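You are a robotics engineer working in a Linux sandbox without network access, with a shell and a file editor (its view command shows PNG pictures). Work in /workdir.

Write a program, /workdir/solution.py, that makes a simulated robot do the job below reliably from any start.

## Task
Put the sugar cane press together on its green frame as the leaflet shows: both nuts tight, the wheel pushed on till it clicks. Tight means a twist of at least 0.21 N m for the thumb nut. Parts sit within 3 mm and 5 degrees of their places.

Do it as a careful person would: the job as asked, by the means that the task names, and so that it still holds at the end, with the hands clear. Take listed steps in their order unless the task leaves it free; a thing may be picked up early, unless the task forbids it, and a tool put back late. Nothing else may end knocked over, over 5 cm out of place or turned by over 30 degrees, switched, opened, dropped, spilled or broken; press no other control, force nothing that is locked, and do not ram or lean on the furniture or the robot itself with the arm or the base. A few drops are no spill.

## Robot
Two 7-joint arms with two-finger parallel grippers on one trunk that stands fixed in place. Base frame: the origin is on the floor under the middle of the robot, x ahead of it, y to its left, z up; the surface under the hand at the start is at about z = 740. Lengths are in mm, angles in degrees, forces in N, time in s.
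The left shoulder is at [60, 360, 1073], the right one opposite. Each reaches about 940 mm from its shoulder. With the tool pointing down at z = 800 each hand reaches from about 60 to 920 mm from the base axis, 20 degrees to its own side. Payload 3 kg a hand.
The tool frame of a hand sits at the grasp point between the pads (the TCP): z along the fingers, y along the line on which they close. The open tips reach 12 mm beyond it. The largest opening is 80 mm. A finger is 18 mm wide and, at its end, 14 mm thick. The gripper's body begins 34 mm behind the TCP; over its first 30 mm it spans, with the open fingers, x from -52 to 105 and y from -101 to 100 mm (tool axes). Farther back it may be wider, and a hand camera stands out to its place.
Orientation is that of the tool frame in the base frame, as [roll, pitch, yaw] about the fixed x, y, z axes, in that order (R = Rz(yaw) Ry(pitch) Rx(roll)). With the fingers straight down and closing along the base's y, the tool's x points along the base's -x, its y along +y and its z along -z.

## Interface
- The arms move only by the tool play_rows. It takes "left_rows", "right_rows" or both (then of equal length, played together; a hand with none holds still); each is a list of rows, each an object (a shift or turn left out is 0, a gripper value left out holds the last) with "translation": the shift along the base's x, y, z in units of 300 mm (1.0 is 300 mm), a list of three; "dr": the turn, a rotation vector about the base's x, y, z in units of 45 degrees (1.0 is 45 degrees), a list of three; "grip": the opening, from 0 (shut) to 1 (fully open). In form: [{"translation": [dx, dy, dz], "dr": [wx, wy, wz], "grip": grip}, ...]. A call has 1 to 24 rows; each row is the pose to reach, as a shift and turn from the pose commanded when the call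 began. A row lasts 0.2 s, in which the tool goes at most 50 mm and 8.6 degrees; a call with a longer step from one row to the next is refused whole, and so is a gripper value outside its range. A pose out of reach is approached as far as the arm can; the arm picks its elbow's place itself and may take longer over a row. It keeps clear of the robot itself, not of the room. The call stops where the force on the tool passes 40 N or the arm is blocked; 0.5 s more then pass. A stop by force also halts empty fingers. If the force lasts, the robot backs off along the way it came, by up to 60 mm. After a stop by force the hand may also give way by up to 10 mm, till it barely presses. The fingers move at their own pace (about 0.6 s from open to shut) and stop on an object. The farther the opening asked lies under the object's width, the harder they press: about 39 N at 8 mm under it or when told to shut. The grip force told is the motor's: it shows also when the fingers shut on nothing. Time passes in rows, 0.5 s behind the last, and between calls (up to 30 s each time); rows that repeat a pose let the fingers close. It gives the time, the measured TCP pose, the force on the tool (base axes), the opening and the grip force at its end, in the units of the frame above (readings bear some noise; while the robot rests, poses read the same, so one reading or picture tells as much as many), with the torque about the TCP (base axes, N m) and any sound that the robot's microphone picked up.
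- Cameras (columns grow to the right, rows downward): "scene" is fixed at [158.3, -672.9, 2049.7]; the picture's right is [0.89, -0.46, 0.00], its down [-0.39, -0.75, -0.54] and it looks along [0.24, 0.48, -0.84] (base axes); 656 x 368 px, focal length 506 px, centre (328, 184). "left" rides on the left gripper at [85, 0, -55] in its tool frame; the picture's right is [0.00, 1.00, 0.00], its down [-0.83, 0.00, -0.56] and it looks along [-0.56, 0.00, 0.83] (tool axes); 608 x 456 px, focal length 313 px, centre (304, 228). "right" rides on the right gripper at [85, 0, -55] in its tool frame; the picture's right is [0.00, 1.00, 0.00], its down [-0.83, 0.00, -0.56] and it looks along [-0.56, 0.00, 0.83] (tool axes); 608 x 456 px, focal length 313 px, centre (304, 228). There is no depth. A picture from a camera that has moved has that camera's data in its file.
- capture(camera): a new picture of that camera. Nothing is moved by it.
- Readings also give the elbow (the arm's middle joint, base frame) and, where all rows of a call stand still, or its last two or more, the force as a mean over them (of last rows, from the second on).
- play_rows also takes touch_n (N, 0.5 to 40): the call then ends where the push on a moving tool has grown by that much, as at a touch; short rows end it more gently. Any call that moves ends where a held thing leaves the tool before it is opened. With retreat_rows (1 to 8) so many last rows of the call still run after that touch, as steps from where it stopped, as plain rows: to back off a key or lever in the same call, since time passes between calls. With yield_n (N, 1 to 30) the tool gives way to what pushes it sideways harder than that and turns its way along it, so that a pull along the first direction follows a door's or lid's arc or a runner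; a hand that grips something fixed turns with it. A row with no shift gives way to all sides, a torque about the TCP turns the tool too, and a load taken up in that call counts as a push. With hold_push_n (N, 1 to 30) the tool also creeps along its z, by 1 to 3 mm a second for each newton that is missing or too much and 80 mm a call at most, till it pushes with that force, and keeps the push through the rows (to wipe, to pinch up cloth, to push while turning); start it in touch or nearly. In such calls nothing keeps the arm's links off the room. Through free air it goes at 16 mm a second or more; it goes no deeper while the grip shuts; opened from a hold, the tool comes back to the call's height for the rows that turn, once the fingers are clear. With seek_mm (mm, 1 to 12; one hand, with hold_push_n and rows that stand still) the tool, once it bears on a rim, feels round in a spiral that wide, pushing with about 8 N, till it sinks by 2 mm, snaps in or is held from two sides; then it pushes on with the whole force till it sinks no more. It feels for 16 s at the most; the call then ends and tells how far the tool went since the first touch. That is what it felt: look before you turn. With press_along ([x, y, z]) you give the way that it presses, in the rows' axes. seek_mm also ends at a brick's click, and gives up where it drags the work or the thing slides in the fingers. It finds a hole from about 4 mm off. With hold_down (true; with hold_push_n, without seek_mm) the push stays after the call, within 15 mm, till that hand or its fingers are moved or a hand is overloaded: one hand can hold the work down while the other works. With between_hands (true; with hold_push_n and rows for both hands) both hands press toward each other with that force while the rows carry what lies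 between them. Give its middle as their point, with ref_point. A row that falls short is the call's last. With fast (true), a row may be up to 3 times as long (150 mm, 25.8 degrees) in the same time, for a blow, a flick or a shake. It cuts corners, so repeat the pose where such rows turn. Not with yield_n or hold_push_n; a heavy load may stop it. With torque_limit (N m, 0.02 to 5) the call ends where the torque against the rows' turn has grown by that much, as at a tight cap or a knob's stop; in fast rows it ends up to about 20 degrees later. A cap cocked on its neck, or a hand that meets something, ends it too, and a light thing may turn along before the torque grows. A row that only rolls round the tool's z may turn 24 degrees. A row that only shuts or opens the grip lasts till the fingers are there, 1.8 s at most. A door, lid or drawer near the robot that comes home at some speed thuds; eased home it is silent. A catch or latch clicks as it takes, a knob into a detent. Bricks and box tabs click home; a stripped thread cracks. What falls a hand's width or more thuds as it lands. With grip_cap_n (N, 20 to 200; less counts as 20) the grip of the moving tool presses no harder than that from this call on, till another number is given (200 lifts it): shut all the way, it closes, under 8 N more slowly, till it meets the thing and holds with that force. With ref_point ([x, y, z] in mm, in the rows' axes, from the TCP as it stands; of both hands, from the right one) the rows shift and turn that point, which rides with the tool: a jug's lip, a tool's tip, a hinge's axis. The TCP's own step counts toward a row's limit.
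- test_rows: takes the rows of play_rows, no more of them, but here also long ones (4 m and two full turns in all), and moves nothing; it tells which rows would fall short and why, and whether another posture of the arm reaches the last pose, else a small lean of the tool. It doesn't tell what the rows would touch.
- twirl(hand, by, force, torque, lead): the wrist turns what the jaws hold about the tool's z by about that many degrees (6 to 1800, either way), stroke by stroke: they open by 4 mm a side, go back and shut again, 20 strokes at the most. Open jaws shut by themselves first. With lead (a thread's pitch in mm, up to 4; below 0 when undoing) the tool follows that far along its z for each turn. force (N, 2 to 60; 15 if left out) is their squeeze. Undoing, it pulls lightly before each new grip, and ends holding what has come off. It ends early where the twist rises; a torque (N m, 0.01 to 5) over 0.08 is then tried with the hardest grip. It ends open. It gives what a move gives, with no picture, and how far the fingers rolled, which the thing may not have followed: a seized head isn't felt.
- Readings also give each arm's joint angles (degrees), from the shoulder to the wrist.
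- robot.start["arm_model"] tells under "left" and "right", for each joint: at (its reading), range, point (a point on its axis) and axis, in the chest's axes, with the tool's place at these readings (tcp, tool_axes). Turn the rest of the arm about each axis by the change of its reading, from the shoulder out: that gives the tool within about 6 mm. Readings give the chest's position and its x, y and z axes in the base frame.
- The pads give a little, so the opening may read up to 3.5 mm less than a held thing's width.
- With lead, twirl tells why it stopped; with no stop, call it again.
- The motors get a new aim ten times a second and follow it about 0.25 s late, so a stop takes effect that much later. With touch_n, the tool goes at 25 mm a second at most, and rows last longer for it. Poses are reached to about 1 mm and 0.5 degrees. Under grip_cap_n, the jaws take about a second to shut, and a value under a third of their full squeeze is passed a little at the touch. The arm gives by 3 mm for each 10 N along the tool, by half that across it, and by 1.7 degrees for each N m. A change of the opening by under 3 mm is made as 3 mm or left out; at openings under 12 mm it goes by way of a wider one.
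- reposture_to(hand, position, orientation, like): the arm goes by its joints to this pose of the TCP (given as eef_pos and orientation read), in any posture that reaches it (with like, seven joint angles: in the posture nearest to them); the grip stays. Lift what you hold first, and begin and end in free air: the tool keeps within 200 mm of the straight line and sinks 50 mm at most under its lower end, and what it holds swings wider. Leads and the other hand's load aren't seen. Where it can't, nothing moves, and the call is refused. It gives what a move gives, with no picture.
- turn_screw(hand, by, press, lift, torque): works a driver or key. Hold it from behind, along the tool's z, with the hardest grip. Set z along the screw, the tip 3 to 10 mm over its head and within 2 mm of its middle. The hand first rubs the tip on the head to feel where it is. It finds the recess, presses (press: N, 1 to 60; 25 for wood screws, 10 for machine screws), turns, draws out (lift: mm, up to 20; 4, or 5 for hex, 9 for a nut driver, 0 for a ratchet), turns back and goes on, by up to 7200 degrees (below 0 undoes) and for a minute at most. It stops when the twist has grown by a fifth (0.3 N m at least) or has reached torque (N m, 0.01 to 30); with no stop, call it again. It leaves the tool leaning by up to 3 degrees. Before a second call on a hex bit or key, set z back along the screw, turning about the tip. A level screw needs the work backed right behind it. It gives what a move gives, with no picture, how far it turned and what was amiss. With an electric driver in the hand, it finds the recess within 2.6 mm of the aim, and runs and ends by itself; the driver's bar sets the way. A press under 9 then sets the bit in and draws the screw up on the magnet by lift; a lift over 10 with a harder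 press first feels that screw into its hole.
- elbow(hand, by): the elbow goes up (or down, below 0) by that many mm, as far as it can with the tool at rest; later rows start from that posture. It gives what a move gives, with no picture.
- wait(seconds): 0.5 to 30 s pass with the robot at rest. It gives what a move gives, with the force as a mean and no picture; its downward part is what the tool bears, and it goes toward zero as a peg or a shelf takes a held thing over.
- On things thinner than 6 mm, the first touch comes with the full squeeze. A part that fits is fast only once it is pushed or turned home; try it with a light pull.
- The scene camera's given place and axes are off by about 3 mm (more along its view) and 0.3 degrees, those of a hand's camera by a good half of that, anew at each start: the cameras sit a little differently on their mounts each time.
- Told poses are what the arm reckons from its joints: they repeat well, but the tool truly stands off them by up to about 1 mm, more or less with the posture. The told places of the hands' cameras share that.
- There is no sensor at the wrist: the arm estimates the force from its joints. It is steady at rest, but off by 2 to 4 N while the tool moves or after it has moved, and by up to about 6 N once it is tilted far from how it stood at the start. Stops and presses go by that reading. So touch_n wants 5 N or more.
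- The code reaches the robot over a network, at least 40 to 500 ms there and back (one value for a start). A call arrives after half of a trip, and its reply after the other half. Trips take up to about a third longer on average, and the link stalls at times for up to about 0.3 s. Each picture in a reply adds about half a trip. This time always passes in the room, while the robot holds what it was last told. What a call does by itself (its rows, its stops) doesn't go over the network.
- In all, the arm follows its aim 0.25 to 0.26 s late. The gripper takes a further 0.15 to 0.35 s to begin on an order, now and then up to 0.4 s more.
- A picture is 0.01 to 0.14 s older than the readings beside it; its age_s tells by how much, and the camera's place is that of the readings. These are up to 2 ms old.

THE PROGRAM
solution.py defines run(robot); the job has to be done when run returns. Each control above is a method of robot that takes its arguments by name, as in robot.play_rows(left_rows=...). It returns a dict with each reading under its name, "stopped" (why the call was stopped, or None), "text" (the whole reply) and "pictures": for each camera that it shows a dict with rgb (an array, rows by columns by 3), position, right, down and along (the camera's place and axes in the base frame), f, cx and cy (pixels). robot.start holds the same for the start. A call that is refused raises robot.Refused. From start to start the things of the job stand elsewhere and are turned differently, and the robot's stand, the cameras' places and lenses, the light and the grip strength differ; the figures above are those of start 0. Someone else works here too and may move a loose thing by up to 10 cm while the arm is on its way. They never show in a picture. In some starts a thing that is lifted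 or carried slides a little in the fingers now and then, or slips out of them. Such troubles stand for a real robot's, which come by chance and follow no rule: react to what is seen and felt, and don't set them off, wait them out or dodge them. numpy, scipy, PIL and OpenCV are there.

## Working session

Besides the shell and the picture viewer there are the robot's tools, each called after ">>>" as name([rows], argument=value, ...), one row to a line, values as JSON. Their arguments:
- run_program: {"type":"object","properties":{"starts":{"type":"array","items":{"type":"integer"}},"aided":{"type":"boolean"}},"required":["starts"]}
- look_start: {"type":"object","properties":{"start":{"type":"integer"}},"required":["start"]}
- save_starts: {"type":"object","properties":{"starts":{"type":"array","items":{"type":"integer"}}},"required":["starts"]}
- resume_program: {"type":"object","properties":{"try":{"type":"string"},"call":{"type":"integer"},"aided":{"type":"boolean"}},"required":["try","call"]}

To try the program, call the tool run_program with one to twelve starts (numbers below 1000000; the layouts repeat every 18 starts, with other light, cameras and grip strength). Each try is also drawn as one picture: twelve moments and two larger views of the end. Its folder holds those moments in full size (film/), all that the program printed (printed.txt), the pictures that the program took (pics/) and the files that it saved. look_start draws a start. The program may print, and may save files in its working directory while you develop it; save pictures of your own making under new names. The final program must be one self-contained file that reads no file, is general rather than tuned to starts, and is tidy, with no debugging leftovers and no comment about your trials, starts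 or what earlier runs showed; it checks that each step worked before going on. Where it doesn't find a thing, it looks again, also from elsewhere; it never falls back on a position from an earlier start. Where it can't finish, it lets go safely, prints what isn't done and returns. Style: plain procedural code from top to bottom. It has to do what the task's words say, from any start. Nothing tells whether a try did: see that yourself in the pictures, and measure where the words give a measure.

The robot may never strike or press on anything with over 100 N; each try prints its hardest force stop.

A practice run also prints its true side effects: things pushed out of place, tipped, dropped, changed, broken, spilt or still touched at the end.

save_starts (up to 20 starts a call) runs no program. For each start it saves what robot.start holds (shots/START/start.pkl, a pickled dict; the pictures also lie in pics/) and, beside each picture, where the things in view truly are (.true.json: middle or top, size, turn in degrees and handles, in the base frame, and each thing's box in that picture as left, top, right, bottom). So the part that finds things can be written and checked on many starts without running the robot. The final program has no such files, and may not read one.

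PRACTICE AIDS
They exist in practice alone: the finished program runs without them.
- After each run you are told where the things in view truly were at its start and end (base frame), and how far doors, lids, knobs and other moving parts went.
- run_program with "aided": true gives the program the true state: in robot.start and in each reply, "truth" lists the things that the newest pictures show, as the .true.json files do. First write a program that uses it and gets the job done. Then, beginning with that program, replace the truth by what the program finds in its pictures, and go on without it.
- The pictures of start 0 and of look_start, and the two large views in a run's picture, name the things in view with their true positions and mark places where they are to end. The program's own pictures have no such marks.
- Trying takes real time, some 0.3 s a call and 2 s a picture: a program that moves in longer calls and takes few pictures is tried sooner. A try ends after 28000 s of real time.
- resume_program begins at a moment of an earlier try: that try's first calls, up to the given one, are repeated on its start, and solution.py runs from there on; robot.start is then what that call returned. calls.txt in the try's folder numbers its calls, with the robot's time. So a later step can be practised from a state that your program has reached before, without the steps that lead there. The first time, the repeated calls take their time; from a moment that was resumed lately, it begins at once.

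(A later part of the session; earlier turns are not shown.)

```bash
cd /workdir && ls -la . src dev | head -120 && wc -l src/*.py
```

```text
.:
total 156
drwxr-xr-x  8 agent agent   4096 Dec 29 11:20 .
drwxr-xr-x 22 root  root    4096 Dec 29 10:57 ..
drwxr-xr-x  2 agent agent   4096 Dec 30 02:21 dev
drwxr-xr-x  2 agent agent   4096 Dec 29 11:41 pics
drwxr-xr-x 98 agent agent   4096 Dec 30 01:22 runs
drwxr-xr-x 20 agent agent   4096 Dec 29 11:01 shots
-rw-r--r--  1 agent agent 116010 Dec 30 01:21 solution.py
drwxr-xr-x  2 agent agent   4096 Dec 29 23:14 src
drwxr-xr-x  3 agent agent   4096 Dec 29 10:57 start0

dev:
total 324
drwxr-xr-x 2 agent agent 4096 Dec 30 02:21 .
drwxr-xr-x 8 agent agent 4096 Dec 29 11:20 ..
-rw-r--r-- 1 agent agent  472 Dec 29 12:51 build.py
-rw-r--r-- 1 agent agent  779 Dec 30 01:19 cs.py
-rw-r--r-- 1 agent agent 1747 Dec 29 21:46 drop.py
-rw-r--r-- 1 agent agent 4145 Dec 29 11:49 dv.py
-rw-r--r-- 1 agent agent 1196 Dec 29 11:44 dv2.py
-rw-r--r-- 1 agent agent  500 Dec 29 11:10 e1.py
-rw-r--r-- 1 agent agent 1892 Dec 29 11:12 e2.py
-rw-r--r-- 1 agent agent 2242 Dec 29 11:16 e3.py
-rw-r--r-- 1 agent agent 4093 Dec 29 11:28 e4.py
-rw-r--r-- 1 agent agent 1584 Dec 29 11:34 e5.py
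-rw-r--r-- 1 agent agent  432 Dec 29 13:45 ed.py
-rw-r--r-- 1 agent agent  253 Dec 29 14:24 exp0.py
-rw-r--r-- 1 agent agent 1115 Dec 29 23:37 flip.py
-rw-r--r-- 1 agent agent 1225 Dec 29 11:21 frame.pkl
-rw-r--r-- 1 agent agent 6428 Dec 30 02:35 hooks.py
-rw-r--r-- 1 agent agent 3631 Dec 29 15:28 known0.pkl
-rw-r--r-- 1 agent agent 3515 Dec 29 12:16 known1.pkl
-rw-r--r-- 1 agent agent 3515 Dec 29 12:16 known10.pkl
-rw-r--r-- 1 agent agent 3515 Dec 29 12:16 known11.pkl
-rw-r--r-- 1 agent agent 3515 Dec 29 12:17 known12.pkl
-rw-r--r-- 1 agent agent 3515 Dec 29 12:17 known13.pkl
-rw-r--r-- 1 agent agent 3515 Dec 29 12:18 known14.pkl
-rw-r--r-- 1 agent agent 3515 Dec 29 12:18 known15.pkl
-rw-r--r-- 1 agent agent 3515 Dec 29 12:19 known16.pkl
-rw-r--r-- 1 agent agent 3515 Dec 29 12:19 known17.pkl
-rw-r--r-- 1 agent agent 3515 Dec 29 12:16 known2.pkl
-rw-r--r-- 1 agent agent 3515 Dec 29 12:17 known3.pkl
-rw-r--r-- 1 agent agent 3515 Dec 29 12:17 known4.pkl
-rw-r--r-- 1 agent agent 3515 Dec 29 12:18 known5.pkl
-rw-r--r-- 1 agent agent 3515 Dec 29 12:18 known6.pkl
-rw-r--r-- 1 agent agent 3515 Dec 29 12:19 known7.pkl
-rw-r--r-- 1 agent agent 3515 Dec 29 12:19 known8.pkl
-rw-r--r-- 1 agent agent 3631 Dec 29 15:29 known9.pkl
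-rwxr-xr-x 1 agent agent  330 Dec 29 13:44 lg.sh
-rw-r--r-- 1 agent agent 2221 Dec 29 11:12 lib0.py
-rw-r--r-- 1 agent agent 2052 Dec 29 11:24 m_fing.py
-rw-r--r-- 1 agent agent 1961 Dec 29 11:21 m_frame.py
-rw-r--r-- 1 agent agent 4041 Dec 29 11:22 m_parts.py
-rw-r--r-- 1 agent agent 3473 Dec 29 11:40 m_parts2.py
-rw-r--r-- 1 agent agent  764 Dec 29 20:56 pic.py
-rw-r--r-- 1 agent agent  884 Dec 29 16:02 rs.py
-rw-r--r-- 1 agent agent  416 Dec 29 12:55 sh.py
-rwxr-xr-x 1 agent agent  462 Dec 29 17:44 sm.sh
-rw-r--r-- 1 agent agent  480 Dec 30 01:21 stop1.py
-rw-r--r-- 1 agent agent  877 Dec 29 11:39 t1.py
-rw-r--r-- 1 agent agent 2341 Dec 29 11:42 t2.py
-rw-r--r-- 1 agent agent 1188 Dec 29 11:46 t3.py
-rw-r--r-- 1 agent agent 1796 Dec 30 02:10 t_147.py
-rw-r--r-- 1 agent agent  849 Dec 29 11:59 t_cal.py
-rw-r--r-- 1 agent agent 2309 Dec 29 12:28 t_dbg.py
-rw-r--r-- 1 agent agent 1151 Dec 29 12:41 t_dbg2.py
-rw-r--r-- 1 agent agent  443 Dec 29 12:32 t_dbg3.py
-rw-r--r-- 1 agent agent 1896 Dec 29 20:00 t_fall.py
-rw-r--r-- 1 agent agent 1293 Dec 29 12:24 t_gap.py
-rw-r--r-- 1 agent agent  757 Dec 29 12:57 t_hold.py
-rw-r--r-- 1 agent agent  999 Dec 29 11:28 t_ik.py
-rw-r--r-- 1 agent agent 1189 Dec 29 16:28 t_low.py
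-rw-r--r-- 1 agent agent 1190 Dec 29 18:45 t_mc.py
-rw-r--r-- 1 agent agent 3607 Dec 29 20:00 t_plan.py
-rw-r--r-- 1 agent agent 1070 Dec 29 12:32 t_rail.py
-rw-r--r-- 1 agent agent 1276 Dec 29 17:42 t_route.py
-rw-r--r-- 1 agent agent  711 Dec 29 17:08 t_rum.py
-rw-r--r-- 1 agent agent  901 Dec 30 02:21 t_rum2.py
-rw-r--r-- 1 agent agent 1498 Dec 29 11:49 t_search.py
-rw-r--r-- 1 agent agent  856 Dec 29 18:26 t_see.py
-rw-r--r-- 1 agent agent 1373 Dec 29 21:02 t_seq.py
-rw-r--r-- 1 agent agent  934 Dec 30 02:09 t_slips.py
-rw-r--r-- 1 agent agent  604 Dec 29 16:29 t_st.py
-rw-r--r-- 1 agent agent 1448 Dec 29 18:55 t_survey.py
-rw-r--r-- 1 agent agent  868 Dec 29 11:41 truth.py
-rw-r--r-- 1 agent agent 1872 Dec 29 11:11 util.py
-rw-r--r-- 1 agent agent  649 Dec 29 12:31 v_arm.py
-rw-r--r-- 1 agent agent  654 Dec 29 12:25 v_hand.py
-rw-r--r-- 1 agent agent 1091 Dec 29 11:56 v_miss.py
-rw-r--r-- 1 agent agent 1430 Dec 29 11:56 v_miss2.py
-rw-r--r-- 1 agent agent 1219 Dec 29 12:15 v_miss3.py
-rw-r--r-- 1 agent agent 1394 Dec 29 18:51 why.py

src:
total 148
drwxr-xr-x 2 agent agent  4096 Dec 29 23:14 .
drwxr-xr-x 8 agent agent  4096 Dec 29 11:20 ..
-rw-r--r-- 1 agent agent  6221 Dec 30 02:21 10_geometry.py
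-rw-r--r-- 1 agent agent  4890 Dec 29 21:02 20_models.py
-rw-r--r-- 1 agent agent  3392 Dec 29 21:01 25_kinds.py
-rw-r--r-- 1 agent agent  6300 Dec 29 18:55 30_fit.py
-rw-r--r-- 1 agent agent 16240 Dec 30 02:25 35_search.py
-rw-r--r-- 1 agent agent  2913 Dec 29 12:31 40_arm.py
-rw-r--r-- 1 agent agent  5087 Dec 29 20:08 42_hand.py
-rw-r--r-- 1 agent agent  6866 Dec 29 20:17 45_grips.py
-rw-r--r-- 1 agent agent 12141 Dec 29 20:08 50_room.py
-rw-r--r-- 1 agent agent 20244 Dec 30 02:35 55_plan.py
-rw-r--r-- 1 agent agent  5062 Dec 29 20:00 60_moves.py
-rw-r--r-- 1 agent agent  8381 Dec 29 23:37 65_look.py
-rw-r--r-- 1 agent agent 12499 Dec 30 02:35 70_handle.py
-rw-r--r-- 1 agent agent  4907 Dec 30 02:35 90_run.py
   150 src/10_geometry.py
    92 src/20_models.py
    54 src/25_kinds.py
   106 src/30_fit.py
   272 src/35_search.py
    49 src/40_arm.py
    91 src/42_hand.py
    91 src/45_grips.py
   212 src/50_room.py
   316 src/55_plan.py
   120 src/60_moves.py
   158 src/65_look.py
   256 src/70_handle.py
   124 src/90_run.py
  2091 total
final build v1 made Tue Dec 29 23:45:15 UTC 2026; flip test OK (030-032)
```

```bash
cd /workdir && diff -r /tmp/src_v8 src | head -500
```

```text
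diff -r /tmp/src_v8/10_geometry.py src/10_geometry.py
0a1,6
> """Puts the sugar cane press together on its frame, in the order of the leaflet.
> 
> The frame and the parts are found by fitting models of their edges to the hands' pictures. For each step a hand, a grip and a
> clear way are chosen; the part is looked at before the grip, in the fingers and in its seat. A step that goes wrong raises a
> Setback: the robot then looks again and makes a new plan. Lengths are in mm, angles in degrees.
> """
45,46c51,53
< def heading(pose):
<     return np.degrees(np.arctan2(pose[1, 0], pose[0, 0]))
---
> def close(pose, wanted):
>     off, askew = apart(pose, wanted)
>     return off < 3 and askew < 5
diff -r /tmp/src_v8/35_search.py src/35_search.py
173,177c173,178
< def offers_about(offer, views, known):
<     """Fits that begin a little off this offer."""
<     model, near = KINDS[offer["kind"]]["model"], shown_by(views, offer["pose"][:3, 3])[:4]
<     guesses = [shift(x, y) @ turn(z=yaw) for x, y, yaw in box((0, 4, -4), (0, 4, -4), (0, 4, -4))]
<     fits = [fit(model, offer["pose"], near, lying_freedom(10, 10), (6, 4, 3, 2, 1.5), models_of(known), None, guess) for guess in guesses]
---
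> def offers_about(offer, views, known, off):
>     """Fits to more views, which begin at this offer and so many mm and degrees off it."""
>     model, near = KINDS[offer["kind"]]["model"], shown_by(views, offer["pose"][:3, 3])[:5]
>     guesses = [shift(x, y) @ turn(z=yaw) for x, y, yaw in box(*[np.unique((-off, 0, off))] * 3)]
>     reaches = (6, 4, 3, 2, 1.5) if off else (3, 2, 1.5)
>     fits = [fit(model, offer["pose"], near, lying_freedom(10, 10), reaches, models_of(known), None, guess) for guess in guesses]
207,210c208,212
<     """Looks for a fallen part, which may lie in any way and on other things. Gives it, if it finds it."""
<     what, flat, heaped = KINDS[name], with_relief(table, []), with_relief(table, known)
<     same_colour = [thing for thing in known if KINDS[thing["kind"]]["colour"] == what["colour"]]
<     spots = [(spot, surface) for covers, surface in ((known, flat), (same_colour, heaped))
---
>     """Looks for a fallen part, which may lie in any way and on other things, though not on the steep leaflet. Gives it, if it finds it."""
>     leaflet, supports = ([thing for thing in known if (thing["kind"] == "leaflet") == steep] for steep in (True, False))
>     what, flat, heaped = KINDS[name], with_relief(table, []), with_relief(table, supports)
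>     same_colour = [thing for thing in supports if KINDS[thing["kind"]]["colour"] == what["colour"]]
>     spots = [(spot, surface) for covers, surface in ((known, flat), (same_colour + leaflet, heaped))
216c218
<     views, best = [unexplained(without_known_edges(view, known), [], table) for view in views], dict(merit=0.2)
---
>     views, best = [unexplained(without_known_edges(view, known), leaflet, table) for view in views], []
222,224c224,225
<             best = max([best, *offers], key=lambda offer: offer["merit"])
<             LOGOFFER(spot, offers)  #dbg
<         if best["merit"] > 0.6:
---
>             best += offers
>         if max(merits) > 0.6:
227,229c228,241
<     for _ in range(2 * ("pose" in best)):
<         best = max([best] + [credited(offer, views, known, heaped) for offer in offers_about(best, views, known)], key=lambda offer: offer["merit"])
<     return [best] if best["merit"] > least_merit else []
---
>     best = [credited(other, views, known, heaped) for offer in leading(best, 12) for other in offers_about(offer, views, known, 0)]
>     for count in (2, 1):
>         best += [credited(other, views, known, heaped) for offer in leading(best, count) for other in offers_about(offer, views, known, 4)]
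>     return [offer for offer in leading(best, 1) if offer["merit"] > least_merit]
> 
> 
> def leading(offers, count):
>     """The best offers that are worth a closer look and differ from one another."""
>     kept = []
>     for offer in sorted(offers, key=lambda offer: -offer["merit"]):
>         if offer["merit"] > 0.2 and len(kept) < count and not any(close(offer["pose"] @ same, other["pose"])
>                                                                   for other in kept for same in KINDS[offer["kind"]]["alike"]):
>             kept.append(offer)
>     return kept
234,235c246,248
<     something, to less if it would be upside down or if little of it would show."""
<     (model, pose), = models_of([thing])
---
>     something, to less if it would lie otherwise than usual, above all askew, or if little of it would show."""
>     what, pose = KINDS[thing["kind"]], thing["pose"]
>     model = what["model"]
240c253,254
<     upright = max(rest[2, :3] @ same[:3, :3] @ pose[2, :3] for rest in KINDS[thing["kind"]]["rests"] for same in KINDS[thing["kind"]]["alike"])
---
>     usual, steady = (ramp(max(lie[2, :3] @ same[:3, :3] @ pose[2, :3] for lie in what[lies] for same in what["alike"]), 0.94, 0.985)
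>                      for lies in ("rests", "falls"))
242c256
<     belief = (0.9 + 0.1 * upright) * (1 - max(sunk - 3, 0) / 25) * ramp(np.float64(shown), 0.4, 1.5)
---
>     belief = (0.85 + 0.08 * steady + 0.07 * usual) * (1 - max(sunk - 3, 0) / 25) * ramp(np.float64(shown), 0.4, 1.5)
diff -r /tmp/src_v8/55_plan.py src/55_plan.py
211a212,270
> def ease_at(cell, room, spot):
>     """The share of the ways, upright or reaching out, in which an open hand can come down on this spot."""
>     tools = np.array([shift(*spot) @ turn(y=-lean) @ turn(z=yaw) @ DOWN for lean in (0, 30) for yaw in range(0, 360, 30)])
>     reached = np.min([postures_for(room, arm, tools)[1] for arm in cell["arms"].values()], axis=0) < np.inf
>     return np.mean(reached & (hand_gaps(room, hand_blocks(50), tools, 5) > 3))
> 
> 
> def pushers(height):
>     """Poses of the shut hand for pushing a thing of this height along X, its fingertips just over the table and just
>     short of the origin: (pose, cost)."""
>     fingers, found = hand_skin(0)[hand_skin(0)[:, 2] > -34], []
>     for yaw, lean, aside in box(range(0, 360, 90), range(-15, 46, 15), (0, 20, -20, 40, -40)):
>         tool = turn(y=-lean) @ turn(x=aside) @ turn(z=yaw) @ DOWN
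>         x, y, z = apply(tool, fingers).T
>         offset = -4 - x[z < z.min() + height].max(), -y[z < z.min() + min(height, 15)].mean(), 3 - z.min()
>         found.append((shift(*offset) @ tool, (abs(lean - 15) + abs(aside)) / 30 + (yaw % 180 > 0)))
>     return found
> 
> 
> def tracks_for(cell, thing, room):
>     """The straight ways in which the thing can slide on the table to an easier place: (cost, heading, shift), the best first."""
>     model, table = KINDS[thing["kind"]]["model"], cell["table"]
>     skin, spot = apply(thing["pose"], thinned(model["skin"], 300)), np.r_[apply(thing["pose"], model["middle"])[:2], table["z"] + 20]
>     near = [(other["solids"], inverse(pose)) for other, pose in neighbours(cell, thing)
>             if np.linalg.norm(apply(pose, other["middle"]) - spot) < other["radius"] + model["radius"] + 150]
>     ease, tracks = ease_at(cell, room, spot), []
>     for heading in range(0, 360, 15):
>         for length in range(10, 151, 10):
>             way = length * turn(z=heading)[:3, 0]
>             at_edge = min((skin + way - (*table["low"], 0))[:, :2].min(), ((*table["high"], 0) - skin - way)[:, :2].min()) < 2 + length / 5
>             if at_edge or any(depth_in(solids, apply(back, skin + way)).max() > 1.5 - length / 30 for solids, back in near):
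>                 break
>             gain = ease_at(cell, room, spot + way) - ease if length % 30 == 0 else 0
>             tracks += [(length / 60 - 10 * gain, heading, way)] if gain > 0.1 else []
>     return sorted(tracks, key=lambda track: track[0])
> 
> 
> def push_plan(cell, thing):
>     """The best way to push a part that lies on the table, and doesn't roll, to where the hands get at it better."""
>     model, others = KINDS[thing["kind"]]["model"], [other for other in cell["things"] if other is not thing]
>     origin = shift(*apply(thing["pose"], model["middle"])[:2], cell["table"]["z"])
>     corners = apply(inverse(origin) @ thing["pose"], model["corners"])
>     if corners[:, 2].min() > 4 or "roller" in thing["kind"]:
>         return None
>     room, whole, tools, plans = room_of(cell, others), room_of(cell, cell["things"]), pushers(corners[:, 2].max()), []
>     for cost, heading, way in tracks_for(cell, thing, room):
>         behind, offers = origin @ turn(z=heading) @ shift(x=(corners @ unit(way)).min()), []
>         for tool, more in ((behind @ tool, more) for tool, more in tools):
>             gap = hand_gaps(whole, hand_blocks(0), [tool @ shift(z=-back) for back in (0, 20, 50)], 3).min()
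>             if gap > 1:
>                 gap = min(gap, hand_gaps(room, hand_blocks(0), [shift(*mark) @ tool for mark in marks_between(0 * way, way, 15)], 3).min())
>             offers += [dict(thing=thing, grip=dict(number=-1 - heading), tool=tool, back=50, cost=cost + more + 4 / gap)] if gap > 1 else []
>         plans += [dict(pick=station, put=station, push=way, cost=station["cost"]) for arm in cell["arms"].values()
>                   for station in reachable(room_of(cell, others, [at_home(other_arm(cell, arm))]), arm, offers, way)]
>         if len({plan["pick"]["grip"]["number"] for plan in plans}) > 2:
>             break
>     return best_plan(plans)
> 
> 
246,247c305,306
<                 return park_plan(dict(cell, keep_free=[spot]), blocker)
<     return park_plan(cell, thing)
---
>                 return park_plan(dict(cell, keep_free=[spot]), blocker) or push_plan(cell, blocker) or push_plan(cell, thing)
>     return park_plan(cell, thing) or push_plan(cell, thing)
diff -r /tmp/src_v8/70_handle.py src/70_handle.py
122a123,141
> def push_aside(cell, station, way):
>     """Pushes a part along the table with the shut fingers. It has to be looked for after that."""
>     arm, thing = station["arm"], station["thing"]
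>     planned = thing["pose"]
>     make_way_for(cell, arm)
>     set_jaws(cell, arm, 0)
>     travel(cell, arm, station["backed"])
>     if not find_again(cell, thing, [look(cell, arm)]):
>         lose(cell, thing, "is not where it was")
>     begin = shift(*(thing["pose"] - planned)[:2, 3]) @ station["tool"]
>     creep(cell, arm, begin)
>     slide(cell, arm, shift(*way) @ begin, 5, touch_n=7)
>     thing["pose"] = shift(*(arm["now"] - begin)[:2, 3]) @ thing["pose"]
>     slide(cell, arm, shift(*-6 * unit(way)) @ arm["now"], 3, touch_n=7)
>     slide(cell, arm, arm["now"] @ shift(z=-50), 5, touch_n=7)
>     cell["fallen"].add(thing["kind"])
>     lose(cell, thing, "had to be pushed to a better place")
> 
> 
238,242d256
< 
< 
< def close(pose, wanted):
<     off, askew = apart(pose, wanted)
<     return off < 3 and askew < 5
diff -r /tmp/src_v8/90_run.py src/90_run.py
23a24,25
>         if "push" in plan:
>             return push_aside(cell, plan["pick"], plan["push"])
```

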